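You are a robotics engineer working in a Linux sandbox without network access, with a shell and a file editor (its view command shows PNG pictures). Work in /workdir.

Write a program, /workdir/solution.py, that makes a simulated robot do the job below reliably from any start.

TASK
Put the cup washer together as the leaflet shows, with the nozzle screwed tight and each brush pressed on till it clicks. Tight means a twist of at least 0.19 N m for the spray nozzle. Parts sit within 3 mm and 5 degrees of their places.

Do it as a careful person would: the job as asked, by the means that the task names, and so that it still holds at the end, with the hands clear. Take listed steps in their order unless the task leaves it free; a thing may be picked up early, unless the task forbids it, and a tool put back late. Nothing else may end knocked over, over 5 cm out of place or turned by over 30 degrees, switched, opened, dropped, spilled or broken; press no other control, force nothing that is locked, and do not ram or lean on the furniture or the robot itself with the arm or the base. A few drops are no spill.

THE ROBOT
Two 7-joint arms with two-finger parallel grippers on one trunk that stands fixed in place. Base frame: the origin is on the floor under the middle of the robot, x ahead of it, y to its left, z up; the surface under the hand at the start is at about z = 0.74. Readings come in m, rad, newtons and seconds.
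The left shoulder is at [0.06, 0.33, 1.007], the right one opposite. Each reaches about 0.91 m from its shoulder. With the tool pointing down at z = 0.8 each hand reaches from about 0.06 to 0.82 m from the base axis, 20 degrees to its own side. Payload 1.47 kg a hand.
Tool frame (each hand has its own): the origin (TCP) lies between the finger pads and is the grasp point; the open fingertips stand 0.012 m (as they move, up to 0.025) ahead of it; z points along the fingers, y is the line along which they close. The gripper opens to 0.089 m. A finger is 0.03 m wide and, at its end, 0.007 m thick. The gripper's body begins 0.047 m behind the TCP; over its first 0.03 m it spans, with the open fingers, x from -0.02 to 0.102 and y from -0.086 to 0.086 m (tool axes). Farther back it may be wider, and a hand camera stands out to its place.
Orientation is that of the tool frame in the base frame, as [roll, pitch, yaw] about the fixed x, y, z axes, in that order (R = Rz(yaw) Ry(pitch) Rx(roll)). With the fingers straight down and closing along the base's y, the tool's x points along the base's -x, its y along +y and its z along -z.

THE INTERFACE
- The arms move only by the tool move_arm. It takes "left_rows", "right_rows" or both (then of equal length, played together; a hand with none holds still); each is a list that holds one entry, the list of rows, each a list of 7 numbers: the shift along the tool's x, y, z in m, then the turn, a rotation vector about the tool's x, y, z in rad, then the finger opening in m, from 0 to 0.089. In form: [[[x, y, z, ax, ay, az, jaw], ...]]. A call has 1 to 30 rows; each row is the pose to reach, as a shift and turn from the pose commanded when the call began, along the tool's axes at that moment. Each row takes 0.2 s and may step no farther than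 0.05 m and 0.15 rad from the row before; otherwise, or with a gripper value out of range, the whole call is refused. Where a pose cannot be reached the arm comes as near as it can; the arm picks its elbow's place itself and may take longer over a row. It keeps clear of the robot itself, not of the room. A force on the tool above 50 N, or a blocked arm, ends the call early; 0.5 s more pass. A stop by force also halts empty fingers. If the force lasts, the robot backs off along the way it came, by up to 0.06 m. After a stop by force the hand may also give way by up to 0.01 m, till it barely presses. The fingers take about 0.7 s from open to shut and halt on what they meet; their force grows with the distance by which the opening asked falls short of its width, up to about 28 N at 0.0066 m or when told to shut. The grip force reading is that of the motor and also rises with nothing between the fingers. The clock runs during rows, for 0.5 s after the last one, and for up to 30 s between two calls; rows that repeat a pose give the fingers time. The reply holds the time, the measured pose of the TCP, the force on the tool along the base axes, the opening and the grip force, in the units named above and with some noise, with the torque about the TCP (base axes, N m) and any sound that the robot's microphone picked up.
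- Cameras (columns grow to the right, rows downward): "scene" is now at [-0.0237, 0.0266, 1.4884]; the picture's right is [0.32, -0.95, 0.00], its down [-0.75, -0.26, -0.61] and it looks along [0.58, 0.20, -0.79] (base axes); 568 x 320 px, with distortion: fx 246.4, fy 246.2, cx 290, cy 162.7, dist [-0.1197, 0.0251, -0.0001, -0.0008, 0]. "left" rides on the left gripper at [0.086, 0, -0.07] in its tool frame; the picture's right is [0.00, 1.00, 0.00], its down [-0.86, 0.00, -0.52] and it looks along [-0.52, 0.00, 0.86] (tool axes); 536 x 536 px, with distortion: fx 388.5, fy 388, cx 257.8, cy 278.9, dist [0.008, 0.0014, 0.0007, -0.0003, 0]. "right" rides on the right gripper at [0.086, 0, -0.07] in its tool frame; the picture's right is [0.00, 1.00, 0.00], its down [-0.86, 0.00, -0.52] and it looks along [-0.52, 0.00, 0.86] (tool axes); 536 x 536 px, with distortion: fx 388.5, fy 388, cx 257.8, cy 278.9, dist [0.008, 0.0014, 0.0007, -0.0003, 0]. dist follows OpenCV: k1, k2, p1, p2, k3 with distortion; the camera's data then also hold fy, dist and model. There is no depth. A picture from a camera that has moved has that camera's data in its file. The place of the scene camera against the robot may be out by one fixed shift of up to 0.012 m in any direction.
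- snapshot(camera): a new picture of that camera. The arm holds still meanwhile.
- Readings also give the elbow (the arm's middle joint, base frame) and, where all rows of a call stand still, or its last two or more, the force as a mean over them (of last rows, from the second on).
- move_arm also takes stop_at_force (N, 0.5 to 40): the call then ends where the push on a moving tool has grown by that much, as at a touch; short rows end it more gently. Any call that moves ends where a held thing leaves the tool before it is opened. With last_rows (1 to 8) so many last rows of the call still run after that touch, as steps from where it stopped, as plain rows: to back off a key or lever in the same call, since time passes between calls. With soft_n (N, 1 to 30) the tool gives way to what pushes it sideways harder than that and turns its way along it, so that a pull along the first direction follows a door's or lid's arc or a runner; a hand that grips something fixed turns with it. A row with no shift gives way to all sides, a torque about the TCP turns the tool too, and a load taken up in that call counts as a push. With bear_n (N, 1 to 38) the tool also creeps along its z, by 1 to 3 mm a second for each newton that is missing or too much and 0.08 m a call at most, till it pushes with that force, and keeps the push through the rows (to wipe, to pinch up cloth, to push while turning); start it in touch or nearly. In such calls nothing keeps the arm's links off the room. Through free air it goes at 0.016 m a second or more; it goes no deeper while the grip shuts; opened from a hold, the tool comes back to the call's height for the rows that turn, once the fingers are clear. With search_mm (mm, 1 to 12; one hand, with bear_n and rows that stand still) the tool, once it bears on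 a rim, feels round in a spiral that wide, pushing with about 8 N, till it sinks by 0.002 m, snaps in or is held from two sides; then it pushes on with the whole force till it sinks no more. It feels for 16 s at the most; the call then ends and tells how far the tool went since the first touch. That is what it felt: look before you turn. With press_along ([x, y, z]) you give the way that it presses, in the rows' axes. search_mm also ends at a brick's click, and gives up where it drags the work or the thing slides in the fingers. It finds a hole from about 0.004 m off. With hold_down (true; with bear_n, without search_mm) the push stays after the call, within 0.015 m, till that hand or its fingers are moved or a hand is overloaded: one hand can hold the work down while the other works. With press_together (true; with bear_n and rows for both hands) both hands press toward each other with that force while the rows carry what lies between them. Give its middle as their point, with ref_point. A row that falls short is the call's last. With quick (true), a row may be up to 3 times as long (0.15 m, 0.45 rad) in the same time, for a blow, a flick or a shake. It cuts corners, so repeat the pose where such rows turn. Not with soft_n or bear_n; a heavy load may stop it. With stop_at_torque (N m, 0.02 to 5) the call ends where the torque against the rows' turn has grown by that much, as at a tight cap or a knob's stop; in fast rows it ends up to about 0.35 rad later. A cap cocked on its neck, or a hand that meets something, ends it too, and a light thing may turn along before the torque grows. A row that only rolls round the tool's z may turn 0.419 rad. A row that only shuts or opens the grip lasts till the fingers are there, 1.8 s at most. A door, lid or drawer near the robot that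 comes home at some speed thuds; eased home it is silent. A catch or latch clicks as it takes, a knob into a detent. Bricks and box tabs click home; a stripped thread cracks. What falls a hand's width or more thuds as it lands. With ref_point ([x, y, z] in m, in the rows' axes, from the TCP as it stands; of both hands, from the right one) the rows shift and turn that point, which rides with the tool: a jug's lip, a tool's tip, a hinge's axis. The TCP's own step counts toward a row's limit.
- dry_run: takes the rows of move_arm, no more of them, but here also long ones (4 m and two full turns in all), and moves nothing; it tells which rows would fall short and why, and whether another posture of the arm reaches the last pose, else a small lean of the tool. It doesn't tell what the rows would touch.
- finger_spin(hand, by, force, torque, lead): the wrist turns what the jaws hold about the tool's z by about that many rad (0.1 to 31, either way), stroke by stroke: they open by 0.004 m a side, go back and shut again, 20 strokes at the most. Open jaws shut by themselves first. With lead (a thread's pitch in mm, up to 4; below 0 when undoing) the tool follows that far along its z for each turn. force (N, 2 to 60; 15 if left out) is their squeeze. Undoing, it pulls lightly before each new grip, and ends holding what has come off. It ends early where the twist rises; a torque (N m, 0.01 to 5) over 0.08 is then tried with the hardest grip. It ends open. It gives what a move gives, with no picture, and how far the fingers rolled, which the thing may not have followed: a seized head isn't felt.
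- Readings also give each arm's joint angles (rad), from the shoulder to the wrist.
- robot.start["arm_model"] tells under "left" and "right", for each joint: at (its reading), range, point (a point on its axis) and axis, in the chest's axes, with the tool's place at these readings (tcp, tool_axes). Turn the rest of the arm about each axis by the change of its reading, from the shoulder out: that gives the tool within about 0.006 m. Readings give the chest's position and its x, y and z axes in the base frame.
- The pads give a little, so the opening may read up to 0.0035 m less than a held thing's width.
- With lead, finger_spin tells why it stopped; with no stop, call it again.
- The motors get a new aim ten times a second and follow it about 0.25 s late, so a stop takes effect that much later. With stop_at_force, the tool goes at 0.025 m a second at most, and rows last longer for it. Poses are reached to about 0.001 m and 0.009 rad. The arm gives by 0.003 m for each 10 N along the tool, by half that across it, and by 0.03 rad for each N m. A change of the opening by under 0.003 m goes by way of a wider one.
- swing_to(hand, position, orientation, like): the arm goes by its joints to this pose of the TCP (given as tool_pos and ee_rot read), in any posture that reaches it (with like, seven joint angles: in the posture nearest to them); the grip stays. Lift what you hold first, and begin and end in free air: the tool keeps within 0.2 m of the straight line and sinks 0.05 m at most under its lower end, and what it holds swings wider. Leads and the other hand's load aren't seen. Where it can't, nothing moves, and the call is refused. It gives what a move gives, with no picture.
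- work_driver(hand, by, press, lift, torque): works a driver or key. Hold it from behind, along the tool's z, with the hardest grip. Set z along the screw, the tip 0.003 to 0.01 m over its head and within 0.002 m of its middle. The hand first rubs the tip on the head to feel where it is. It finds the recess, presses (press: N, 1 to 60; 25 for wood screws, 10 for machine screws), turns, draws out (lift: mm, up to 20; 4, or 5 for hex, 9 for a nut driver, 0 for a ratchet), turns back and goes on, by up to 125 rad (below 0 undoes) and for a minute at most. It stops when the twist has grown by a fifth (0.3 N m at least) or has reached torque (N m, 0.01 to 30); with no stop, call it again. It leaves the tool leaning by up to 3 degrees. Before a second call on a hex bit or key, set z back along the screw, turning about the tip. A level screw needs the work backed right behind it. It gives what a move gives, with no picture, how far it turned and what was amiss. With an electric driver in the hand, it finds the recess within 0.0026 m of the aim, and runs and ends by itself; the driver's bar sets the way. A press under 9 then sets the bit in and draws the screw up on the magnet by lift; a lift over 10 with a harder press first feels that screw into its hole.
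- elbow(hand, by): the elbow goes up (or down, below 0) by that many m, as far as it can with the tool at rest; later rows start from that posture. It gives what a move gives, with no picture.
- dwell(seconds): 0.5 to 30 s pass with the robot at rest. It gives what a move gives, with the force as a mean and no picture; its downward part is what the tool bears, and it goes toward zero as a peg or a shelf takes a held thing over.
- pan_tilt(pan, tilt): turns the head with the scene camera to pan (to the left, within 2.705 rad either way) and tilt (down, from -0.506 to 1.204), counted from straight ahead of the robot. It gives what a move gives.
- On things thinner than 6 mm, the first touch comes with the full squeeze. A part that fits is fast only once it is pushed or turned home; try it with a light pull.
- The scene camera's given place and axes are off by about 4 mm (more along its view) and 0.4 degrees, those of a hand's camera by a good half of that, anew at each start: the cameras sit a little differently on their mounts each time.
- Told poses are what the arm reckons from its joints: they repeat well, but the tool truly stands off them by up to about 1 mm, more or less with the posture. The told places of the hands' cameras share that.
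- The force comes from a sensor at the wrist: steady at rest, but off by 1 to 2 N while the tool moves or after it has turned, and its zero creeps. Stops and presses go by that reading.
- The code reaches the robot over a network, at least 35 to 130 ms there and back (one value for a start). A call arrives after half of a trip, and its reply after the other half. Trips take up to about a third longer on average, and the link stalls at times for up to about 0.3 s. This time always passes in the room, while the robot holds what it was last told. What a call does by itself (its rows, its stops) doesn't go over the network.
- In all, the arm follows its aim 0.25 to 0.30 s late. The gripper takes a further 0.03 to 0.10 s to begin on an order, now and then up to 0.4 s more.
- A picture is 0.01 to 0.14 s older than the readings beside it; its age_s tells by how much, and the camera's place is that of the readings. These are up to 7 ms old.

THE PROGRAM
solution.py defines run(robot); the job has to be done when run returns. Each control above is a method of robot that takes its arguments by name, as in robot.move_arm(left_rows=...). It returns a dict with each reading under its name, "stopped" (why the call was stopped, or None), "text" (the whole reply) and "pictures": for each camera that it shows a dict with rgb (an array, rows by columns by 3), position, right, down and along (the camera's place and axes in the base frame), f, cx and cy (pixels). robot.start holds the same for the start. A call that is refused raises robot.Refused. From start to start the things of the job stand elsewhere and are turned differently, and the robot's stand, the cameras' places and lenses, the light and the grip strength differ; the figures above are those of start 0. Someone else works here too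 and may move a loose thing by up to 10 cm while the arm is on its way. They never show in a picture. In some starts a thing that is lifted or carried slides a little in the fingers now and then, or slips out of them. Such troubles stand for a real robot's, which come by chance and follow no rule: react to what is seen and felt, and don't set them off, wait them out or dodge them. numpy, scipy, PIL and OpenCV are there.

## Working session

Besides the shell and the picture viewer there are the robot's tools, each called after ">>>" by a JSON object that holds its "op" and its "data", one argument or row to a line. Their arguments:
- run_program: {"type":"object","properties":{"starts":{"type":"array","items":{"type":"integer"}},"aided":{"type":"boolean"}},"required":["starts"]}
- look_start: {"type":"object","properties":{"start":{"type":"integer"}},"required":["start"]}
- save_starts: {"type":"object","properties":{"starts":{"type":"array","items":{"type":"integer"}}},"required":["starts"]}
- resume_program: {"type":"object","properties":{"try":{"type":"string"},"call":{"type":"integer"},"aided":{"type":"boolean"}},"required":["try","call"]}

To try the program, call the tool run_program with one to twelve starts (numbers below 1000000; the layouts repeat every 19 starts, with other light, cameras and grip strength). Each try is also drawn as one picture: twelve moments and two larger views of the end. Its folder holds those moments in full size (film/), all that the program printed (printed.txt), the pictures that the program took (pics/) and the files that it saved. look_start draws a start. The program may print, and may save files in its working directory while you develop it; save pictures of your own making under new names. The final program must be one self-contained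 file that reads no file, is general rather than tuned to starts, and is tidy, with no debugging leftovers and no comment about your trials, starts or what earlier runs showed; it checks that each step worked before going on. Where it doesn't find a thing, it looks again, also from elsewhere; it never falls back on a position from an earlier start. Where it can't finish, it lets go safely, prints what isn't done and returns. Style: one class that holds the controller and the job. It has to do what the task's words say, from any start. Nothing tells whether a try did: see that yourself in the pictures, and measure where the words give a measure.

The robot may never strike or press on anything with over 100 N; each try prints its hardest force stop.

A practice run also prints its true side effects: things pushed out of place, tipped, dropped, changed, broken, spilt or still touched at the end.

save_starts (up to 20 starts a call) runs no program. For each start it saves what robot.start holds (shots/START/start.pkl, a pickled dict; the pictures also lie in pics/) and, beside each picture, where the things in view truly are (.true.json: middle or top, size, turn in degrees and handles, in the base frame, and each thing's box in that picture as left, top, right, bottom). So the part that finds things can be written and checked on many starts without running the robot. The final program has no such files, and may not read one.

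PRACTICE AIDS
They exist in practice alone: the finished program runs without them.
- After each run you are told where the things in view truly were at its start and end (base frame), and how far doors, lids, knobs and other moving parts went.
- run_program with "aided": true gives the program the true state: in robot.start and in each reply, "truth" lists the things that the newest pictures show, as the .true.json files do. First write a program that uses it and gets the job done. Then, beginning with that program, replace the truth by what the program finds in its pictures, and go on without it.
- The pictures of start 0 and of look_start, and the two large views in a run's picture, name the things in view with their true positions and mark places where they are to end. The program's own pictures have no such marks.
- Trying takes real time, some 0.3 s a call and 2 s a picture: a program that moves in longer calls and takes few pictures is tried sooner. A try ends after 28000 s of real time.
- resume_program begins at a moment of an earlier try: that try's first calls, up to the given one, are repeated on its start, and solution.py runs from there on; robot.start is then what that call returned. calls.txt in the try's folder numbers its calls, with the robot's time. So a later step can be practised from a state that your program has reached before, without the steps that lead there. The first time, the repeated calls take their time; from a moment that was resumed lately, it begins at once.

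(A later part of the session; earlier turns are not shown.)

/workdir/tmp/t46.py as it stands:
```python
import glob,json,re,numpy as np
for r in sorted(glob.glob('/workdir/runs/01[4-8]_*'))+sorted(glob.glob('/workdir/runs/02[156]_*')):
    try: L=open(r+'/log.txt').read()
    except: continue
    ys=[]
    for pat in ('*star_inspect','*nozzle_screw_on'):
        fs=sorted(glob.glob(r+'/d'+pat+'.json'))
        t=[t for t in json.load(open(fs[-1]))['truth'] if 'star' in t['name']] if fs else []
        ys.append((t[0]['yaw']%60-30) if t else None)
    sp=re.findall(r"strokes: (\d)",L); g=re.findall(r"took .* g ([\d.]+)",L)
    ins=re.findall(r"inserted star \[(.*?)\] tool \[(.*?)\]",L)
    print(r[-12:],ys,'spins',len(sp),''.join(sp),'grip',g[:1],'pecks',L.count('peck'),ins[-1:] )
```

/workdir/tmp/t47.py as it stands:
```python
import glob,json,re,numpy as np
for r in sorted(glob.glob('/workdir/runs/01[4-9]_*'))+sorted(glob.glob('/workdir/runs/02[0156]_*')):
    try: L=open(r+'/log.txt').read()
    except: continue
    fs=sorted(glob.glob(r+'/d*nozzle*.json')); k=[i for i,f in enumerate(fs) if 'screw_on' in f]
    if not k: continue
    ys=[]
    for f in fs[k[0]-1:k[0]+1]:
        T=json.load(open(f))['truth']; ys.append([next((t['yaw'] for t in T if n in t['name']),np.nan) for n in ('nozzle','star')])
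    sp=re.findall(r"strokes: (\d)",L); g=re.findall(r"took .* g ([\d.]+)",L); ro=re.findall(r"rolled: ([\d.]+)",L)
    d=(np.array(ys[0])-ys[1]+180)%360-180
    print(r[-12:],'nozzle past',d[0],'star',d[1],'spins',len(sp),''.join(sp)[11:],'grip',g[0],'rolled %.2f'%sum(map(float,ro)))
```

>>> {"op": "run_program", "data": {
  "starts": [8,16,113,115,119,120,121,122,123,124],
  "aided": true
}}

```text
start 8: the program ran to its end; ended at 866 s after 304 calls; force stops 0; side effects: none; picture: runs/032_start8/film.png
truly, at the start (base frame, m): round strainer middle [0.455, 0.487, 0.748], turned 27.0 degrees; rinser star middle [0.457, 0.296, 0.748], turned -96.0 degrees; spray nozzle middle [0.579, -0.057, 0.751], turned 40.0 degrees; short brush middle [0.483, 0.125, 0.818], turned 78.0 degrees; tall brush middle [0.655, 0.088, 0.836], turned 78.0 degrees; short brush middle [0.569, 0.106, 0.818], turned 78.0 degrees; brush rest middle [0.569, 0.106, 0.755], turned -102.0 degrees; red line plug middle [0.65, -0.133, 0.748], turned -18.0 degrees
truly, at the end (base frame, m): round strainer middle [0.625, 0.404, 0.768], turned 27.0 degrees; rinser star middle [0.625, 0.404, 0.784], turned -93.0 degrees; spray nozzle middle [0.625, 0.403, 0.803], turned -175.0 degrees; short brush middle [0.625, 0.199, 0.819], turned -9.0 degrees; tall brush middle [0.625, 0.257, 0.836], turned 80.0 degrees; short brush middle [0.625, 0.315, 0.819], turned 171.0 degrees; brush rest middle [0.569, 0.107, 0.755], turned -102.0 degrees; cup washer leaflet middle [0.848, 0.35, 0.873], turned -87.0 degrees
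Setback: the nozzle slipped out of the fingers.
Setback: the nozzle slipped out of the fingers.
The cup washer is put together.
elbow 0.183 J5 0.74 t 866 pics 58 swings 13 star pecks 0 ['T90', 'T98', 'T0']

start 16: the program ran to its end; ended at 569 s after 207 calls; force stops 0; side effects: none; picture: runs/032_start16/film.png
truly, at the start (base frame, m): round strainer middle [0.531, 0.532, 0.748], turned 2.0 degrees; rinser star middle [0.506, 0.331, 0.748], turned 76.0 degrees; spray nozzle middle [0.451, 0.492, 0.751], turned 88.0 degrees; short brush middle [0.579, 0.056, 0.818], turned 102.0 degrees; tall brush middle [0.751, 0.094, 0.836], turned 102.0 degrees; short brush middle [0.665, 0.075, 0.818], turned 102.0 degrees
truly, at the end (base frame, m): round strainer middle [0.675, 0.454, 0.768], turned 3.0 degrees; rinser star middle [0.675, 0.454, 0.784], turned 89.0 degrees; spray nozzle middle [0.675, 0.453, 0.803], turned 36.0 degrees; short brush middle [0.675, 0.249, 0.819], turned 10.0 degrees; tall brush middle [0.675, 0.307, 0.836], turned 100.0 degrees; short brush middle [0.675, 0.365, 0.819], turned -170.0 degrees; cup washer leaflet middle [0.877, 0.392, 0.873], turned -96.0 degrees
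The cup washer is put together.
elbow 0.269 J5 0.41 t 569 pics 40 swings 7 star pecks 0 []

start 113: the program ran to its end; ended at 671 s after 247 calls; force stops 0; side effects: none; picture: runs/032_start113/film.png
truly, at the start (base frame, m): round strainer middle [0.379, 0.456, 0.748], turned -76.0 degrees; rinser star middle [0.344, 0.285, 0.748], turned 131.0 degrees; spray nozzle middle [0.333, 0.164, 0.751], turned 151.0 degrees; short brush middle [0.375, 0.048, 0.818], turned 64.0 degrees; tall brush middle [0.533, -0.03, 0.836], turned 64.0 degrees; short brush middle [0.454, 0.009, 0.818], turned 64.0 degrees; brush rest middle [0.454, 0.009, 0.755], turned -116.0 degrees; red line plug middle [0.55, -0.183, 0.748], turned -18.0 degrees; blue line plug middle [0.604, -0.183, 0.748], turned -18.0 degrees; yellow line plug middle [0.658, -0.183, 0.748], turned -18.0 degrees; cup washer leaflet middle [0.766, 0.275, 0.873], turned -79.0 degrees; white line plug middle [0.712, -0.183, 0.748], turned -18.0 degrees
truly, at the end (base frame, m): round strainer middle [0.525, 0.354, 0.768], turned -75.0 degrees; rinser star middle [0.525, 0.354, 0.784], turned 89.0 degrees; spray nozzle middle [0.525, 0.353, 0.803], turned -11.0 degrees; short brush middle [0.525, 0.149, 0.819], turned -30.0 degrees; tall brush middle [0.525, 0.207, 0.836], turned 60.0 degrees; short brush middle [0.525, 0.265, 0.819], turned 150.0 degrees; cup washer leaflet middle [0.766, 0.275, 0.873], turned -79.0 degrees; brush rest middle [0.454, 0.009, 0.755], turned -116.0 degrees
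Setback: the nozzle slipped out of the fingers.
The cup washer is put together.
elbow 0.197 J5 0.14 t 671 pics 47 swings 9 star pecks 0 ['T0']

start 115: the program ran to its end; ended at 480 s after 205 calls; force stops 0; side effects: none; picture: runs/032_start115/film.png
truly, at the start (base frame, m): round strainer middle [0.32, 0.387, 0.748], turned -104.0 degrees; rinser star middle [0.362, 0.165, 0.748], turned 48.0 degrees; spray nozzle middle [0.435, 0.387, 0.751], turned 95.0 degrees; short brush middle [0.433, 0.014, 0.818], turned 57.0 degrees; tall brush middle [0.581, -0.082, 0.836], turned 57.0 degrees; short brush middle [0.507, -0.034, 0.818], turned 57.0 degrees; brush rest middle [0.507, -0.034, 0.755], turned -123.0 degrees; red line plug middle [0.55, -0.233, 0.748], turned -18.0 degrees; blue line plug middle [0.604, -0.233, 0.748], turned -18.0 degrees; yellow line plug middle [0.658, -0.233, 0.748], turned -18.0 degrees
truly, at the end (base frame, m): round strainer middle [0.525, 0.303, 0.768], turned -104.0 degrees; rinser star middle [0.526, 0.303, 0.784], turned 30.0 degrees; spray nozzle middle [0.525, 0.303, 0.803], turned -169.0 degrees; short brush middle [0.525, 0.099, 0.819], turned -30.0 degrees; tall brush middle [0.525, 0.157, 0.836], turned 60.0 degrees; short brush middle [0.525, 0.215, 0.819], turned 150.0 degrees; red line plug middle [0.55, -0.233, 0.748], turned -18.0 degrees; brush rest middle [0.507, -0.034, 0.755], turned -123.0 degrees
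Setback: the star slipped out of the fingers.
The cup washer is put together.
elbow 0.166 J5 0.50 t 480 pics 44 swings 7 star pecks 0 []

start 119: the program ran to its end; ended at 439 s after 186 calls; force stops 0; side effects: none; picture: runs/032_start119/film.png
truly, at the start (base frame, m): round strainer middle [0.348, 0.4, 0.748], turned 38.0 degrees; rinser star middle [0.401, 0.263, 0.748], turned -6.0 degrees; spray nozzle middle [0.65, -0.12, 0.751], turned -45.0 degrees; short brush middle [0.471, 0.004, 0.818], turned 94.0 degrees; tall brush middle [0.646, 0.015, 0.836], turned 94.0 degrees; short brush middle [0.559, 0.009, 0.818], turned 94.0 degrees; brush rest middle [0.559, 0.009, 0.755], turned -86.0 degrees; red line plug middle [0.6, -0.233, 0.748], turned -18.0 degrees; blue line plug middle [0.654, -0.233, 0.748], turned -18.0 degrees; cup washer leaflet middle [0.814, 0.191, 0.873], turned -94.0 degrees
truly, at the end (base frame, m): round strainer middle [0.575, 0.303, 0.768], turned 28.0 degrees; rinser star middle [0.575, 0.304, 0.784], turned -30.0 degrees; spray nozzle middle [0.575, 0.303, 0.803], turned 32.0 degrees; short brush middle [0.575, 0.099, 0.819], turned 0.0 degrees; tall brush middle [0.575, 0.157, 0.836], turned 90.0 degrees; short brush middle [0.575, 0.215, 0.819], turned 180.0 degrees; brush rest middle [0.559, 0.009, 0.755], turned -86.0 degrees; cup washer leaflet middle [0.814, 0.191, 0.873], turned -94.0 degrees
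The cup washer is put together.
elbow 0.157 J5 0.20 t 439 pics 38 swings 6 star pecks 0 []

start 120: the program ran to its end; ended at 470 s after 195 calls; force stops 0; side effects: none; picture: runs/032_start120/film.png
truly, at the start (base frame, m): round strainer middle [0.423, 0.481, 0.748], turned 73.0 degrees; rinser star middle [0.519, 0.255, 0.748], turned -5.0 degrees; spray nozzle middle [0.419, 0.253, 0.751], turned 69.0 degrees; short brush middle [0.429, 0.074, 0.818], turned 95.0 degrees; tall brush middle [0.604, 0.088, 0.836], turned 95.0 degrees; short brush middle [0.516, 0.081, 0.818], turned 95.0 degrees; brush rest middle [0.516, 0.081, 0.755], turned -85.0 degrees; red line plug middle [0.65, -0.133, 0.748], turned -18.0 degrees; blue line plug middle [0.704, -0.133, 0.748], turned -18.0 degrees; yellow line plug middle [0.758, -0.133, 0.748], turned -18.0 degrees
truly, at the end (base frame, m): round strainer middle [0.625, 0.403, 0.768], turned 75.0 degrees; rinser star middle [0.625, 0.403, 0.784], turned -30.0 degrees; spray nozzle middle [0.625, 0.403, 0.803], turned 76.0 degrees; short brush middle [0.625, 0.199, 0.819], turned 10.0 degrees; tall brush middle [0.625, 0.257, 0.836], turned 90.0 degrees; short brush middle [0.625, 0.315, 0.819], turned -176.0 degrees; cup washer leaflet middle [0.847, 0.329, 0.873], turned -79.0 degrees; brush rest middle [0.516, 0.081, 0.755], turned -85.0 degrees
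The cup washer is put together.
elbow 0.240 J5 0.35 t 470 pics 41 swings 7 star pecks 0 []

start 121: the program ran to its end; ended at 481 s after 208 calls; force stops 0; side effects: none; picture: runs/032_start121/film.png
truly, at the start (base frame, m): round strainer middle [0.459, 0.38, 0.748], turned 106.0 degrees; rinser star middle [0.501, 0.2, 0.748], turned 3.0 degrees; spray nozzle middle [0.408, 0.23, 0.751], turned 123.0 degrees; short brush middle [0.531, -0.01, 0.818], turned 110.0 degrees; tall brush middle [0.697, 0.049, 0.836], turned 110.0 degrees; short brush middle [0.614, 0.019, 0.818], turned 110.0 degrees; brush rest middle [0.614, 0.019, 0.755], turned -70.0 degrees; red line plug middle [0.65, -0.183, 0.748], turned -18.0 degrees; blue line plug middle [0.704, -0.183, 0.748], turned -18.0 degrees; yellow line plug middle [0.758, -0.183, 0.748], turned -18.0 degrees; white line plug middle [0.812, -0.183, 0.748], turned -18.0 degrees
truly, at the end (base frame, m): round strainer middle [0.625, 0.353, 0.768], turned 100.0 degrees; rinser star middle [0.625, 0.353, 0.784], turned 30.0 degrees; spray nozzle middle [0.625, 0.353, 0.803], turned 79.0 degrees; short brush middle [0.625, 0.149, 0.819], turned 20.0 degrees; tall brush middle [0.625, 0.207, 0.836], turned 107.0 degrees; short brush middle [0.625, 0.265, 0.819], turned -160.0 degrees; brush rest middle [0.614, 0.019, 0.755], turned -70.0 degrees
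Setback: the strainer slipped out of the fingers.
The cup washer is put together.
elbow 0.205 J5 0.31 t 481 pics 45 swings 7 star pecks 0 []

start 122: the program ran to its end; ended at 445 s after 190 calls; force stops 0; side effects: none; picture: runs/032_start122/film.png
truly, at the start (base frame, m): round strainer middle [0.455, 0.487, 0.748], turned 27.0 degrees; rinser star middle [0.457, 0.295, 0.748], turned -96.0 degrees; spray nozzle middle [0.579, -0.058, 0.751], turned 40.0 degrees; short brush middle [0.483, 0.125, 0.818], turned 78.0 degrees; tall brush middle [0.655, 0.087, 0.836], turned 78.0 degrees; short brush middle [0.569, 0.106, 0.818], turned 78.0 degrees; brush rest middle [0.569, 0.106, 0.755], turned -102.0 degrees; red line plug middle [0.65, -0.133, 0.748], turned -18.0 degrees
truly, at the end (base frame, m): round strainer middle [0.625, 0.403, 0.768], turned 26.0 degrees; rinser star middle [0.625, 0.403, 0.784], turned -90.0 degrees; spray nozzle middle [0.625, 0.403, 0.803], turned 6.0 degrees; short brush middle [0.625, 0.199, 0.819], turned -10.0 degrees; tall brush middle [0.625, 0.257, 0.836], turned 80.0 degrees; short brush middle [0.625, 0.315, 0.819], turned 170.0 degrees; brush rest middle [0.569, 0.106, 0.755], turned -102.0 degrees; cup washer leaflet middle [0.848, 0.35, 0.873], turned -87.0 degrees
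The cup washer is put together.
elbow 0.235 J5 0.34 t 445 pics 40 swings 7 star pecks 0 []

start 123: the program ran to its end; ended at 451 s after 186 calls; force stops 0; side effects: none; picture: runs/032_start123/film.png
truly, at the start (base frame, m): round strainer middle [0.423, 0.431, 0.748], turned 143.0 degrees; rinser star middle [0.433, 0.288, 0.748], turned -82.0 degrees; spray nozzle middle [0.351, 0.112, 0.751], turned 167.0 degrees; short brush middle [0.428, 0.028, 0.818], turned 65.0 degrees; tall brush middle [0.588, -0.046, 0.836], turned 65.0 degrees; short brush middle [0.508, -0.009, 0.818], turned 65.0 degrees; brush rest middle [0.508, -0.009, 0.755], turned -115.0 degrees; red line plug middle [0.6, -0.183, 0.748], turned -18.0 degrees; blue line plug middle [0.654, -0.183, 0.748], turned -18.0 degrees; yellow line plug middle [0.708, -0.183, 0.748], turned -18.0 degrees
truly, at the end (base frame, m): round strainer middle [0.575, 0.354, 0.768], turned 143.0 degrees; rinser star middle [0.575, 0.354, 0.784], turned -91.0 degrees; spray nozzle middle [0.575, 0.353, 0.803], turned 145.0 degrees; short brush middle [0.575, 0.149, 0.819], turned -25.0 degrees; tall brush middle [0.575, 0.207, 0.836], turned 70.0 degrees; short brush middle [0.575, 0.265, 0.819], turned 150.0 degrees; cup washer leaflet middle [0.773, 0.28, 0.873], turned -94.0 degrees
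The cup washer is put together.
elbow 0.210 J5 0.22 t 450 pics 38 swings 8 star pecks 0 []

start 124: the program ran to its end; ended at 458 s after 195 calls; force stops 0; side effects: none; picture: runs/032_start124/film.png
truly, at the start (base frame, m): round strainer middle [0.473, 0.403, 0.748], turned -56.0 degrees; rinser star middle [0.443, 0.203, 0.748], turned -36.0 degrees; spray nozzle middle [0.689, 0.011, 0.751], turned 34.0 degrees; short brush middle [0.41, 0.011, 0.818], turned 90.0 degrees; tall brush middle [0.586, 0.011, 0.836], turned 90.0 degrees; short brush middle [0.498, 0.011, 0.818], turned 90.0 degrees
truly, at the end (base frame, m): round strainer middle [0.624, 0.304, 0.768], turned -57.0 degrees; rinser star middle [0.625, 0.304, 0.784], turned -31.0 degrees; spray nozzle middle [0.625, 0.303, 0.803], turned 41.0 degrees; short brush middle [0.625, 0.099, 0.819], turned 0.0 degrees; tall brush middle [0.625, 0.157, 0.836], turned 90.0 degrees; short brush middle [0.625, 0.215, 0.819], turned -180.0 degrees; brush rest middle [0.498, 0.012, 0.755], turned -90.0 degrees; cup washer leaflet middle [0.875, 0.222, 0.873], turned -95.0 degrees
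The cup washer is put together.
elbow 0.164 J5 0.30 t 458 pics 39 swings 10 star pecks 0 []
```

```bash
cd /workdir; sed -i "s#^for r in .*#for r in sorted(glob.glob('/workdir/runs/032_*')):#" tmp/t47.py tmp/t46.py; python tmp/t47.py; python tmp/t46.py | sed 's/spins.*grip/grip/'; grep -h "done=True star" runs/032_*/log.txt | cut -c30-150; grep -h "  ! finger" runs/032_start8/log.txt | tail -12 | cut -c1-140
```

```text
032_start113 nozzle past 16.0 star 2.0 spins 23 233333322332 grip 21.8 rolled 42.81
032_start115 nozzle past 13.0 star 0.0 spins 14 232 grip 27.8 rolled 25.48
032_start119 nozzle past 14.0 star 0.0 spins 14 232 grip 27.7 rolled 25.48
032_start120 nozzle past 14.0 star 0.0 spins 15 2332 grip 24.6 rolled 27.65
032_start121 nozzle past 13.0 star 0.0 spins 14 232 grip 27.9 rolled 25.46
032_start122 nozzle past 14.0 star 0.0 spins 14 232 grip 27.3 rolled 25.46
032_start123 nozzle past 14.0 star 1.0 spins 14 242 grip 28.6 rolled 25.50
032_start124 nozzle past 12.0 star 1.0 spins 14 233 grip 27.7 rolled 27.09
/032_start16 nozzle past 14.0 star 1.0 spins 20 222333332 grip 21.9 rolled 37.12
s/032_start8 nozzle past 16.0 star 3.0 spins 26 223333333233332 grip 19.9 rolled 48.52
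032_start113 [1.0, -1.0] grip ['21.8'] pecks 0 [('-0.  -0.   0.2', '-0. -0.')]
032_start115 [0.0, 0.0] grip ['27.8'] pecks 0 [(' 0.9 -0.   0.9', '0.9 0.3')]
032_start119 [0.0, 0.0] grip ['27.7'] pecks 0 [('-0.3  0.3  0.3', '-0.3 -0.3')]
032_start120 [0.0, 0.0] grip ['24.6'] pecks 0 [('-0.   0.6 -0. ', ' 0.6 -0.1')]
032_start121 [0.0, 0.0] grip ['27.9'] pecks 0 [(' 0.1 -0.5 -1.2', '-0.5 -0.1')]
032_start122 [0.0, 0.0] grip ['27.3'] pecks 0 [(' 0.5 -0.5 -1.1', '-0.7 -0. ')]
032_start123 [0.0, -1.0] grip ['28.6'] pecks 0 [(' 0.3 -0.2  0.1', '-0.3  0.2')]
032_start124 [0.0, -1.0] grip ['27.7'] pecks 0 [(' 0.2 -0.6  0.7', '-0.6 -0.3')]
/032_start16 [0.0, -1.0] grip ['21.9'] pecks 0 [('0.7 0.3 0.2', '-0.2  0.7')]
s/032_start8 [0.0, -3.0] grip ['19.9'] pecks 0 [(' 0.3 -0.1 -0.3', '-0.3  0.2')]
ue star [0.5252 0.353  0.7764] yaw 30.5 tilt 2.8 q 0.80 s -1.00 ('err', array([ 0.5, -0.7,  0.4]), 91.0, 0)
ue star [0.5249 0.3537 0.7777] yaw 30.5 tilt 2.4 q 0.90 s -1.00 ('err', array([-0.2, -0. ,  1.7]), 91.0, 0)
ue star [0.5258 0.303  0.7765] yaw 30.6 tilt 1.0 q 0.83 s -1.00 ('err', array([-0.1,  0.2,  0.5]), 30.0, 0)
ue star [0.5745 0.304  0.7764] yaw 30.5 tilt 0.7 q 0.76 s -1.00 ('err', array([-0.5,  0. ,  0.4]), -30.0, 0)
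ue star [0.625  0.4023 0.7759] yaw 30.3 tilt 2.4 q 0.82 s -1.00 ('err', array([-0.2, -0.4, -0.1]), -30.0, 0)
ue star [0.6249 0.351  0.7761] yaw 30.2 tilt 0.6 q 0.84 s -1.00 ('err', array([-0.1, -1.9,  0.1]), 30.0, 0)
ue star [0.6255 0.4029 0.7763] yaw 30.0 tilt 0.6 q 0.88 s -1.00 ('err', array([ 0.4, -0.1,  0.3]), -90.0, 0)
ue star [0.5747 0.3529 0.7762] yaw 29.5 tilt 2.0 q 0.83 s -1.00 ('err', array([-0.2, -0.9,  0.1]), -90.0, 0)
ue star [0.624  0.3032 0.7766] yaw 29.8 tilt 0.6 q 0.89 s -1.00 ('err', array([-1.1, -0.8,  0.6]), -30.0, 0)
ue star [0.6757 0.4534 0.7763] yaw 30.3 tilt 0.3 q 0.85 s -1.00 ('err', array([ 0.7, -0.6,  0.3]), 90.0, 0)
ue star [0.6258 0.4039 0.7763] yaw 30.4 tilt 0.4 q 0.87 s -1.00 ('err', array([ 0.7, -0.1,  0.3]), -90.0, 0)
ue star [0.6247 0.4042 0.7775] yaw 29.8 tilt 1.1 q 0.88 s -1.00 ('err', array([-0.3,  0.4,  1.5]), -90.0, 0)
 518.1   ! finger_spin ['fingers rolled: 2.007', 'strokes: 3'] [0.6251 0.4029 0.8218] w 0.0369 tq 0.01
 540.3   ! finger_spin ['fingers rolled: 2.007', 'strokes: 3'] [0.6249 0.403  0.8224] w 0.0369 tq 0.01
 562.6   ! finger_spin ['fingers rolled: 2.007', 'strokes: 3'] [0.6246 0.4025 0.8212] w 0.0369 tq 0.01
 584.5   ! finger_spin ['fingers rolled: 2.007', 'strokes: 3'] [0.6249 0.4027 0.8213] w 0.0375 tq 0.01
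 607.2   ! finger_spin ['fingers rolled: 2.007', 'strokes: 3'] [0.625  0.403  0.8218] w 0.0369 tq 0.01
 629.7   ! finger_spin ['fingers rolled: 2.007', 'strokes: 3'] [0.6247 0.4025 0.8215] w 0.0381 tq 0.01
 647.2   ! finger_spin ['fingers rolled: 0.175', 'strokes: 2', 'stopped: the twist at the wrist rose to the torque asked for'] [0.6246 0.402
 666.4   ! finger_spin ['fingers rolled: 2.007', 'strokes: 3'] [0.6245 0.4029 0.822 ] w 0.0381 tq 0.01
 688.4   ! finger_spin ['fingers rolled: 2.007', 'strokes: 3'] [0.6246 0.403  0.8218] w 0.0375 tq 0.01
 710.1   ! finger_spin ['fingers rolled: 2.007', 'strokes: 3'] [0.6247 0.4028 0.8224] w 0.0375 tq 0.01
 731.9   ! finger_spin ['fingers rolled: 2.007', 'strokes: 3'] [0.6249 0.4024 0.8214] w 0.0375 tq 0.01
 749.3   ! finger_spin ['fingers rolled: 0.175', 'strokes: 2', 'stopped: the twist at the wrist rose to the torque asked for'] [0.6233 0.403
```

```bash
cd /workdir && ls && wc -l src/*.py && cat src/head.py src/motion.py
```

```text
build.py
pics
runs
shots
solution.py
src
start0
tmp
   77 src/dev.py
  140 src/find.py
  211 src/head.py
  593 src/job.py
  272 src/motion.py
  148 src/vision.py
 1441 total
"""Puts the cup washer together as its leaflet shows: strainer, star, nozzle, tall brush, two short brushes.

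The left arm does the work and finds everything with its hand camera. Lengths are in m, angles in rad.
"""

from itertools import product
from types import SimpleNamespace

import cv2
import numpy as np
from scipy.ndimage import distance_transform_edt, gaussian_filter, gaussian_filter1d, map_coordinates
from scipy.spatial.transform import Rotation

UP = np.array([0.0, 0.0, 1.0])
TABLE = 0.74

SHOULDER = {"left": np.array([0.06, 0.33, 1.007]), "right": np.array([0.06, -0.33, 1.007])}
REACH = 0.632
ROLL_LIMIT = np.radians(150)
ELBOW_ROOM = 0.153
CAMERA = np.array([0.086, 0.0, -0.07])
SIGHT = np.array([-0.517, 0.0, 0.856])
FINGER_ENDS = np.array([[-0.015, 0.0, 0.0252], [0.015, 0.0, 0.0252]])
OPEN = 0.089
MARGIN = 0.025
SLIDE = 0.03
TILTS = np.radians([-31, 51])

# The washer's base has its origin on the table under the post, and its x along the row of pegs.
DECK = 0.016
POST_TOP = 0.063
PEG_TOP = 0.035
BASE_PEGS = (0.146, 0.088, 0.204)
REST_PEGS = (0.088, 0.0, -0.088)
NOZZLE_TIGHT = 0.052
SPRAY_HOLE = 0.023
TWISTS = (0.26, 0.2)
PATIENCE = 1200


def turn(vector):
    return Rotation.from_rotvec(vector).as_matrix()


def wrap(angle):
    return (angle + np.pi) % (2 * np.pi) - np.pi


def ramp(value, low, high):
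    return np.clip((value - low) / (high - low), 0.0, 1.0)


def pose(position, axes=None, yaw=0.0):
    return SimpleNamespace(p=np.array(position, float), R=turn(yaw * UP) if axes is None else axes)


def placed(frame, points):
    return frame.p + np.asarray(points) @ frame.R.T


def joined(frame, inner):
    return pose(placed(frame, inner.p), frame.R @ inner.R)


def inverse(frame):
    return pose(-frame.p @ frame.R, frame.R.T)


def raised(frame, height):
    return pose(frame.p + height * UP, frame.R)


def backed(grip, distance):
    """A grip drawn back along its way in."""
    return pose(grip.p + distance * grip.way, grip.R)


def apart(one, other):
    return np.linalg.norm((one.p - other.p)[:2])


def yaw_of(frame):
    return np.arctan2(frame.R[1, 0], frame.R[0, 0])


def tilt_of(frame):
    return np.arccos(min(1.0, abs(frame.R[2, 2])))


def middle(frame, shape):
    return placed(frame, [0, 0, shape.height / 2])


def attitude(heading, tilt=0.0):
    """Axes of a tool that points down, with its camera toward heading and its fingers tilted that way."""
    return Rotation.from_euler("ZY", [heading, -tilt]).as_matrix() @ np.diag([1.0, -1.0, -1.0])


def bearing(position, hand="left"):
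    return np.arctan2(*(position - SHOULDER[hand])[1::-1])


def unpacked(tool, near):
    """A tool pose as position, heading (in the turn nearest to near) and lean (a level rotation vector)."""
    lean = np.cross(-UP, tool.R[:, 2]) / np.sinc(tilt_of(tool) / np.pi)
    return np.r_[tool.p, near + wrap(yaw_of(pose(tool.p, turn(-lean) @ tool.R)) - near), lean]


def packed(values):
    return pose(values[:3], turn(values[4:]) @ attitude(values[3]))


def stretch(tool):
    """How far the left arm has to stretch from shoulder to wrist for this pose."""
    arm = tool.p - 0.2467 * tool.R[:, 2] - SHOULDER["left"]
    along = arm @ tool.R[:, 2]
    return np.hypot(along, np.linalg.norm(arm - along * tool.R[:, 2]) - 0.0767)


def wrist(tool):
    """The left wrist's angles for this pose with the elbow up: the forearm's twist, the bend, and the tool's roll."""
    root = tool.p - 0.2467 * tool.R[:, 2]
    plane, outward = turn(bearing(root) * UP), attitude(bearing(root))[:, 0]
    for _ in range(3):
        arm = root - 0.0767 * outward - SHOULDER["left"]
        span = np.linalg.norm(arm)
        dip = np.arccos(min(1.0, (span ** 2 + 0.0347) / (0.7024 * span))) - np.arcsin(arm[2] / span) + 0.2226
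        forearm = plane @ turn([0, dip, 0])
        ahead, left, up = tool.R[:, 2] @ forearm
        outward = (forearm[:, 0] - ahead * tool.R[:, 2]) / max(np.hypot(left, up), 1e-6)
        plane = turn(np.arctan2(arm[1], arm[0]) * UP)
    return np.arctan2(-left, -up), np.arccos(ahead), np.arctan2(outward @ tool.R[:, 1], outward @ tool.R[:, 0])


def fingertip(opening):
    """How far the fingertips stand ahead of the TCP."""
    return np.interp(opening, [0.024, 0.035, 0.05, 0.07, 0.089], [0.0252, 0.0244, 0.0228, 0.0185, 0.012])


def outside(first, second):
    """Signed distance from a corner, given those from its two faces."""
    return np.hypot(np.maximum(first, 0), np.maximum(second, 0)) + np.minimum(np.maximum(first, second), 0)


def pits(image, blur):
    """How strongly the picture curves upward in all directions, which it does at a dark dot but not along a line."""
    down, mixed, right = (gaussian_filter(image, blur, order) * blur ** 2 for order in ((2, 0), (1, 1), (0, 2)))
    return (down + right) / 2 - np.hypot((down - right) / 2, mixed)


def surest(fits, least):
    """The fit of the highest quality, if that is over least; else None."""
    return max((fit for fit in fits if fit and fit.quality > least), key=lambda fit: fit.quality, default=None)


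def square(half, cell):
    """A level grid of points around the origin."""
    steps = np.arange(-half, half + 1e-5, cell)
    return np.stack(np.meshgrid(steps, steps, [0.0], indexing="ij"), -1)[:, :, 0]


def block(xs, ys, zs):
    return np.array([[x, y, z] for x in xs for y in ys for z in zs], float)


def lathe(*rings):
    """Corner points of a round convex body, from (radius, height) pairs."""
    angles = np.linspace(0, 2 * np.pi, 32, endpoint=False)
    return np.array([[r * np.cos(a), r * np.sin(a), z] for r, z in rings for a in angles])


# A shape is a set of convex solids in its own frame, whose origin lies under its axis.
# Seeking: its footprint at the height "level" is matched to the feature "colour" and has to score "enough".
# Fitting: the outline of "solids" above "sill" is matched to the feature "look"; "hides" only cover things.
# Handling: the point "ahead" of the TCP goes to the height "grasp" on its axis, with the fingers open by "jaw";
# they then measure "width". Turns by "pitch" leave it as it was. It has its full radius up to the height "brim".
# Carried, it needs the room of a rounded disc, "bulk": height on its axis, flat radius, round radius.
PLATE = SimpleNamespace(
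    name="base", colour="pale", level=DECK, cell=0.004, turns=np.arange(0, 180, 3), enough=0.6,
    look="bright", sill=0.0134,
    solids=[np.vstack([block([-0.0593 + inset, 0.2357 - inset], [inset - 0.0576, 0.0576 - inset], [z])
                       for inset, z in ((0, 0), (0, 0.0135), (0.0007, 0.0153), (0.0025, DECK))])],
    hides=[lathe((0.053, DECK), (0.053, 0.033)), block([0.074, 0.102], [0.055, 0.085], [0.008]),
           block([0.074, 0.102], [-0.055, -0.085], [0.008])])
REST = SimpleNamespace(
    name="brush rest", colour="wood", level=DECK, cell=0.002, turns=np.arange(-90, 90, 3), enough=0.35,
    look="grain", sill=0.0, solids=[block([-0.125, 0.125], [-0.03, 0.03], [DECK])], hides=[])
STRAINER = SimpleNamespace(
    name="strainer", colour="specks", level=0.003, cell=0.001, turns=[0], enough=0.4,
    look="dots", sill=0.0, solids=[lathe((r, 0.003)) for r in (0.0185, 0.0265, 0.0345, 0.0405)],
    hides=[lathe((0.0125, 0.0), (0.0125, 0.016))], slack=[0.004, 0.004, 0.002, 0.03, 0.03, 0],
    radius=0.0455, brim=0.004, height=0.016, bulk=(0, 0.0455, 0),
    grasp=0.0045, ahead=0.025, jaw=0.042, width=0.0245, pitch=np.radians(10))
STAR_ARM = np.r_[block([0.011], [-0.0047, 0.0047], [0.0, 0.0102]), block([0.0425], [-0.0033, 0.0033], [0.0, 0.0065])]
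STAR = SimpleNamespace(
    name="star", colour="red", level=0.007, cell=0.002, turns=np.arange(0, 60, 5), enough=0.4,
    look="red", sill=0.0, hides=[], slack=[0.004, 0.004, 0.002, 0.03, 0.03, 0.1],
    solids=[lathe((0.0122, 0.0), (0.0122, 0.016))] + [STAR_ARM @ turn(k * np.pi / 3 * UP) for k in range(6)],
    radius=0.043, brim=0.009, height=0.016, bulk=(0, 0.043, 0),
    grasp=0.0094, ahead=0.025, jaw=0.036, width=0.0245, pitch=np.radians(60))
NOZZLE = SimpleNamespace(
    name="nozzle", colour="brass", level=0.013, cell=0.001, turns=[0], enough=0.3,
    look="brass", sill=0.0, solids=[lathe((0.0124, 0.0), (0.0124, 0.0115), (0.006, 0.022))], hides=[],
    slack=[0.004, 0.004, 0, 0, 0, 0],
    radius=0.0125, brim=0.022, height=0.022, bulk=(0.011, 0, 0.015),
    grasp=0.0025, ahead=0.025, jaw=0.042, width=0.0245, pitch=np.radians(10))
BORE = SimpleNamespace(look="dark", sill=0.0, solids=[lathe((0.0053, 0.0))], hides=[])
TALL_BRUSH, SHORT_BRUSH = BRUSHES = [SimpleNamespace(
    name=name, radius=0.0245, brim=height, height=height, bulk=(-SLIDE, 0.0245, 0),
    grasp=height - 0.03, ahead=0.0, jaw=0.074, width=0.0485, pitch=np.radians(10))
    for name, height in (("tall brush", 0.16), ("short brush", 0.125))]
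    def __init__(self, robot):
        self.robot, self.state = robot, robot.start
        self.jaw = {"left": OPEN, "right": OPEN}
        self.clicked = self.retrying = False
        self.mount, self.cast = np.zeros(6), 0.0
        self.plate = self.rest = self.load = None
        self.room, self.decoys, self.wall = [], [], SHOULDER["left"][1] + 0.17
        self.parts = [SimpleNamespace(shape=shape, frame=None, seat=None, hold=None, source=None, done=False)
                      for shape in (STRAINER, STAR, NOZZLE, TALL_BRUSH, SHORT_BRUSH, SHORT_BRUSH)]

    # ------------------------------------------------------------------ moving

    def call(self, control, **arguments):
        """Use a control of the robot; note clicks, and raise if the held part is gone."""
        self.state = getattr(self.robot, control)(**arguments)
        self.clicked |= any("snap" in line or "click" in line
                            for line in self.state["text"].splitlines() if line.startswith("heard"))
        if self.load and self.width() < 0.6 * self.load.shape.width:
            part, self.load = self.load, None
            fallen = joined(self.tool(), part.hold)
            part.frame = pose([*fallen.p[:2], TABLE + self.support(fallen.p)])
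            raise RuntimeError(f"the {part.shape.name} slipped out of the fingers")
        return self.state

    def tool(self, hand="left"):
        axes = Rotation.from_euler("xyz", self.state[f"{hand}_ee_rot"]).as_matrix()
        return pose(self.state[f"{hand}_tool_pos"], axes)

    def width(self):
        return self.state["left_gripper_width"]

    def posture(self, hand="left"):
        """The tool's pose unpacked, with its heading counted as far round as the last joint has turned."""
        tool, roll = self.tool(hand), self.state[f"{hand}_joint angles"][6]
        return unpacked(tool, bearing(tool.p, hand) + (roll if hand == "left" else -roll))

    def follow(self, way, step, hand="left", **options):
        """Run along a line of unpacked poses; tell whether the tool got to its end."""
        legs = np.diff(way, axis=0)
        effort = np.maximum(np.linalg.norm(legs[:, :3], axis=1) / step, np.linalg.norm(legs[:, 3:], axis=1) / 0.13)
        effort = np.r_[0, np.cumsum(effort + 1e-6)]
        stations = np.r_[np.linspace(0, effort[-1], int(np.ceil(effort[-1])) + 1)[1:], effort[-1]]
        goals = [packed(values) for values in np.stack([np.interp(stations, effort, c) for c in way.T], 1)]
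        calls = np.ceil(len(goals) / (30 if np.linalg.norm(way[-1, 3:] - way[0, 3:]) < 2.6 else 20))
        for batch in np.array_split(goals, calls):
            back = inverse(self.tool(hand))
            rows = [[*row.p, *Rotation.from_matrix(row.R).as_rotvec(), self.jaw[hand]]
                    for row in (joined(back, goal) for goal in batch)]
            reply = self.call("move_arm", **{f"{hand}_rows": [np.array(rows).tolist()]}, **options)
            if reply["stopped"] and "left the tool" not in reply["stopped"]:
                return False
            if np.linalg.norm(self.tool(hand).p - batch[-1].p) > 0.015:
                return False
        return True

    def move(self, goal, step=0.02, **options):
        """Go straight to a pose nearby."""
        start = self.posture()
        return self.follow(np.array([start, unpacked(goal, start[3])]), step, **options)

    def rise(self, height, step=0.02):
        goal = raised(self.tool(), height)
        if not any(self.move(goal, step) for _ in range(3)):
            raise RuntimeError("the hand could not rise")

    def stay(self, rows=1, **options):
        return self.call("move_arm", left_rows=[[[0, 0, 0, 0, 0, 0, self.jaw["left"]]] * rows], **options)

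    def set_jaw(self, opening):
        if opening != self.jaw["left"]:
            self.jaw["left"] = opening
            self.stay()

    def arm(self, joints):
        """The left arm at these joint angles: the tool's pose, and each joint's place and axis."""
        model = self.robot.start["arm_model"]["left"]
        frame, places, axes = pose(self.robot.start["chest position"]), [], []
        for angle, point, axis in zip(joints - np.array(model["at"]), model["point"], np.array(model["axis"])):
            places.append(placed(frame, point))
            axes.append(frame.R @ axis)
            frame = joined(frame, pose(point - turn(angle * axis) @ point, turn(angle * axis)))
        return joined(frame, pose(model["tcp"], np.transpose(model["tool_axes"]))), np.array(places), np.array(axes)

    def solve(self, joints, goal, rounds=2, first=0):
        """The least change of the joints, from the given first one on, that takes the tool to goal."""
        joints = np.array(joints, float)
        for _ in range(rounds):
            tool, places, axes = self.arm(joints)
            miss = np.r_[goal.p - tool.p, 0.3 * Rotation.from_matrix(goal.R @ tool.R.T).as_rotvec()]
            slopes = np.c_[np.cross(axes, tool.p - places), 0.3 * axes][first:]
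            change = slopes @ np.linalg.solve(slopes.T @ slopes + 1e-5 * np.eye(6), miss)
            joints[first:] += change / max(1.0, 3 * np.abs(change).max())
        return joints

    def swivelled(self, offset=0.0):
        """Joint angles for the tool's present pose, with the shoulder turned by offset from where the elbow is up."""
        tool, joints = self.tool(), self.state["left_joint angles"]
        upright = -bearing(tool.p - 0.2467 * tool.R[:, 2])
        return self.solve([upright + offset, joints[1], -offset, joints[3], *wrist(tool)], tool, 12, 1)

    def swing(self, joints):
        """Bring the arm into this posture with the tool at rest, in steps so that the tool does not stray."""
        now, position, orientation = (self.state[f"left_{name}"] for name in ("joint angles", "tool_pos", "ee_rot"))
        for like in np.linspace(now, joints, 2 + int(abs(joints[0] - now[0]) / 0.5))[1:]:
            try:
                self.call("swing_to", hand="left", position=list(position), orientation=list(orientation),
                          like=like.tolist())
            except self.robot.Refused:
                self.call("elbow", hand="left", by=0.02)

    def place_elbow(self, ahead, play):
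        """Swivel the elbow so that it keeps off the wall along the poses ahead; tell whether it will.

        The arm is left as it is if that will do, unless its upper arm is twisted by more than play.
        """
        now, options = np.array(self.state["left_joint angles"]), []
        for offset in (None, 0, 0.3, -0.3, 0.6, -0.6, 0.9, -0.9)[int(abs(now[2]) > play):]:
            joints = start = now if offset is None else self.swivelled(offset)
            if np.linalg.norm(self.arm(start)[0].p - self.tool().p) < 0.01:
                farthest = -np.inf
                for tool in ahead:
                    joints = self.solve(joints, tool)
                    farthest = max(farthest, self.arm(joints)[1][3, 1])
                options.append((max(farthest + ELBOW_ROOM - self.wall, 0), start))
                if not options[-1][0]:
                    break
        excess, joints = min(options, key=lambda option: option[0], default=(0, now))
        if np.abs(joints - now).max() > 0.1:
            self.swing(joints)
        return not excess

    def settle_elbow(self, play=0.15):
        """Make the arm ready for work straight below and above the tool."""
        self.place_elbow([raised(self.tool(), height) for height in (0, -0.04, -0.08, -0.03, 0.02)], play)

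    def sweep(self, way):
        """Follow a way through free air, in pieces if the elbow cannot keep off the wall in one."""
        if not self.place_elbow([packed(values) for values in way[::2]], 1.2) and len(way) > 6:
            return self.sweep(way[:len(way) // 2 + 1]) and self.sweep(way[len(way) // 2:])
        return self.follow(way, 0.025)

    # ------------------------------------------------------------------ keeping clear of things

    def obstacles(self, skip=None):
        """Rounded blocks on the table: x, y, yaw, half length, half width, corner radius, top, and backward lean."""
        def box(frame, x, length, width, corner, top):
            return [*placed(frame, [x, 0, 0])[:2], yaw_of(frame), length, width, corner, frame.p[2] + top, 0]

        rows = [[0, 0, 0, 2, 2, 0, TABLE - MARGIN, 0]] + self.room
        if self.plate:
            rows += [box(self.plate, 0.088, 0.1475, 0.0576, 0, DECK), box(self.plate, 0.088, 0.014, 0.085, 0, 0.009),
                     box(self.plate, 0, 0, 0, 0.005, POST_TOP), box(self.plate, 0.146, 0.058, 0, 0.006, PEG_TOP)]
            rows += [box(pose(self.plate.p, yaw=k * np.pi / 6), 0.05, 0.003, 0.013, 0, 0.033) for k in range(12)]
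        if self.rest:
            rows += [box(self.rest, 0, 0.125, 0.03, 0, DECK), box(self.rest, 0, 0.088, 0, 0.006, PEG_TOP)]
        for part in self.parts:
            if part.frame and part is not skip and part is not self.load:
                shape = part.shape
                foot = pose(middle(part.frame, shape) - shape.height / 2 * UP)
                rows += [box(foot, 0, 0, 0, shape.radius, shape.brim), box(foot, 0, 0, 0, 0.0125, shape.height)]
        return np.array(rows)

    def body(self, opening):
        """The hand and its load as rounded level discs: centre in the tool's frame, flat radius, round radius."""
        half, tip = opening / 2, fingertip(opening)
        side = np.array(
            [(x, half + 0.0036, tip - z, 0, 0.004) for x in (-0.0115, -0.004, 0.004, 0.0115) for z in (0.004, 0.011)]
            + [(x, half + 0.006, tip - 0.022, 0, 0.0075) for x in (-0.008, 0.008)]
            + [(x, half + 0.01, -0.01, 0, 0.012) for x in (-0.006, 0.006)]
            + [(0, half + 0.024, -0.04, 0, 0.018), (0, half + 0.022, -0.065, 0, 0.02), (0, 0.028, -0.11, 0, 0.04),
               (0.087, 0.008, -0.062, 0, 0.016), (0.055, 0.008, -0.062, 0, 0.016), (0.08, 0.005, -0.09, 0, 0.022),
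               (0, 0, -0.15, 0, 0.045), (0, 0, -0.2, 0, 0.05), (0, 0, -0.26, 0, 0.055)])
        bulk = self.load and self.load.shape.bulk
        load = [[*placed(self.load.hold, bulk[0] * UP), *bulk[1:]]] if bulk else []
        return np.vstack([side, side * [1, -1, 1, 1, 1]] + load)

    @staticmethod
    def gaps(tool, body, obstacles, lifts=(0.0,)):
        """The free distance to each obstacle, for the tool raised by each of the lifts."""
        x, y, yaw, length, width, corner, top, lean = obstacles.T
        centres = placed(tool, body[:, :3]) + np.asarray(lifts)[:, None, None] * UP
        ahead, left = centres[..., :1] - x - lean * (centres[..., 2:] - TABLE), centres[..., 1:2] - y
        along, across = ahead * np.cos(yaw) + left * np.sin(yaw), left * np.cos(yaw) - ahead * np.sin(yaw)
        aside = outside(np.abs(along) - length, np.abs(across) - width) - corner - body[:, 3:4]
        return (outside(aside, centres[..., 2:] - top) - body[:, 4:]).min(1)

    def clearance(self):
        return self.gaps(self.tool(), self.body(self.width()), self.obstacles()).min()

    def best(self, goals, opening, headroom=0.0, prefer=None, skip=None, room=0.004):
        """Of these tool poses, one in reach that leaves the hand room and takes little effort; None if there is none.

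        The pose itself may graze things; raised by headroom, it has to keep the distance room from them.
        Poses near the wrist's flip are left out, and the heading prefer is favoured.
        """
        body, obstacles = self.body(opening), self.obstacles(skip)
        prefer = self.posture()[3] if prefer is None else prefer

        def cost(goal):
            heading = unpacked(goal, bearing(goal.p))[3]
            farthest = max(stretch(goal), stretch(raised(goal, headroom)))
            if abs(heading - bearing(goal.p)) > ROLL_LIMIT or farthest > REACH:
                return np.inf
            gaps, above = self.gaps(goal, body, obstacles, (0, headroom))
            twist, bend, roll = np.abs(wrist(goal))
            if min(gaps) < 0 or min(above) < room or twist > 1.2 or bend < 0.2 or roll > 2.85:
                return np.inf
            crowding = 4000 * max(0.022 - min(gaps), 0) ** 2 + 300 * max(0.003 - min(gaps), 0)
            crowding += 1000 * np.sum(np.maximum(0.022 - gaps, 0) ** 2)
            effort = getattr(goal, "effort", 2 * tilt_of(goal)) + max(twist - 0.6, 0) + 2 * max(0.4 - bend, 0)
            return crowding + effort + 0.1 * abs(heading - prefer)

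        costs = [cost(goal) for goal in goals]
        return goals[int(np.argmin(costs))] if min(costs, default=np.inf) < np.inf else None

    def choose(self, *arguments, **options):
        """The best pose, where the work cannot go on without one."""
        goal = self.best(*arguments, **options)
        if not goal:
            raise RuntimeError("the hand has no room or reach for the place")
        return goal

    def route(self, goal, turning, detour):
        """The way to goal, lifted just enough to clear everything, and its cost.

        It bends away from the wall by detour, and the hand turns between the two given shares of it.
        """
        first, last = self.posture(), unpacked(goal, bearing(goal.p))
        shares = np.linspace(0, 1, 41)
        way = first + (last - first) * np.stack([shares] * 3 + [ramp(shares, *turning)] * 4, 1)
        way[:, 1] -= detour * ramp(np.abs(shares - 0.5), 0.5, 0.2)
        body, obstacles, lifts = self.body(self.width()), self.obstacles(), np.arange(0, 0.36, 0.012)
        ends = [(end, self.gaps(end, body, obstacles)[0]) for end in (self.tool(), goal)]
        needed = np.zeros(len(way))
        for i in range(1, len(way) - 1):
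            tool = packed(way[i])
            margin = np.minimum(MARGIN, np.min([gaps + 0.3 * apart(tool, end) for end, gaps in ends], 0)) - 0.002
            clear = (self.gaps(tool, body, obstacles, lifts) >= margin).all(1)
            needed[i] = lifts[np.argmax(clear)] if clear.any() else 1.0
        along = np.r_[0, np.cumsum(np.linalg.norm(np.diff(way[:, [0, 1, 3]], axis=0) * [1, 1, 0.05], axis=1))]
        way[1:-1, 2] += (needed - np.maximum(np.abs(along[1:-1, None] - along) - 0.015, 0)).max(1)
        overreach = max(0, max(stretch(packed(values)) for values in way) - REACH - 0.005)
        return way, way[:, 2].max() + 10 * overreach + 0.02 * (turning != (0, 1))

    def travel(self, goal):
        """Go to a pose in free air by a clear way."""
        for detour in (0, 0.06, 0.12):
            routes = [self.route(goal, turning, detour) for turning in ((0, 1), (0, 0.3), (0.3, 0.7), (0.7, 1))]
            way, cost = min(routes, key=lambda route: route[1])
            if cost < 1.45:
                break
        else:
            raise RuntimeError("there is no clear way for the hand")
        if not self.sweep(way):
            raise RuntimeError(f"the arm fell short on its way ({self.state['stopped'] or 'out of reach'})")
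        if self.clearance() > 0.008:
            self.settle_elbow(1.2 if self.load else 0.35)

    @staticmethod
    def viewpoints(point, distance, heading):
        """Tool poses for a picture of a point; those from this far, with the camera toward heading, take least."""
        outward, goals = np.cross(attitude(bearing(point))[:, 0], UP), []
        for swing, farther in product(np.radians(np.arange(-180, 180, 20)), (0, 0.05, 0.11)):
            for lean, tilt in np.radians([(0, 0), (10, 0), (20, 0), (30, 0), (0, -20)]):
                axes = turn(lean * outward) @ attitude(heading + swing, tilt)
                goals.append(pose(point - axes @ (CAMERA + (distance + farther) * SIGHT), axes))
                goals[-1].effort = 2 * (lean - tilt) + 0.4 * abs(swing) + 8 * farther
        return goals

    def look_at(self, point, distance, heading):
        self.travel(self.choose(self.viewpoints(point, distance, heading), self.width(), prefer=heading, room=0.015))
        return self.snapshot()
```

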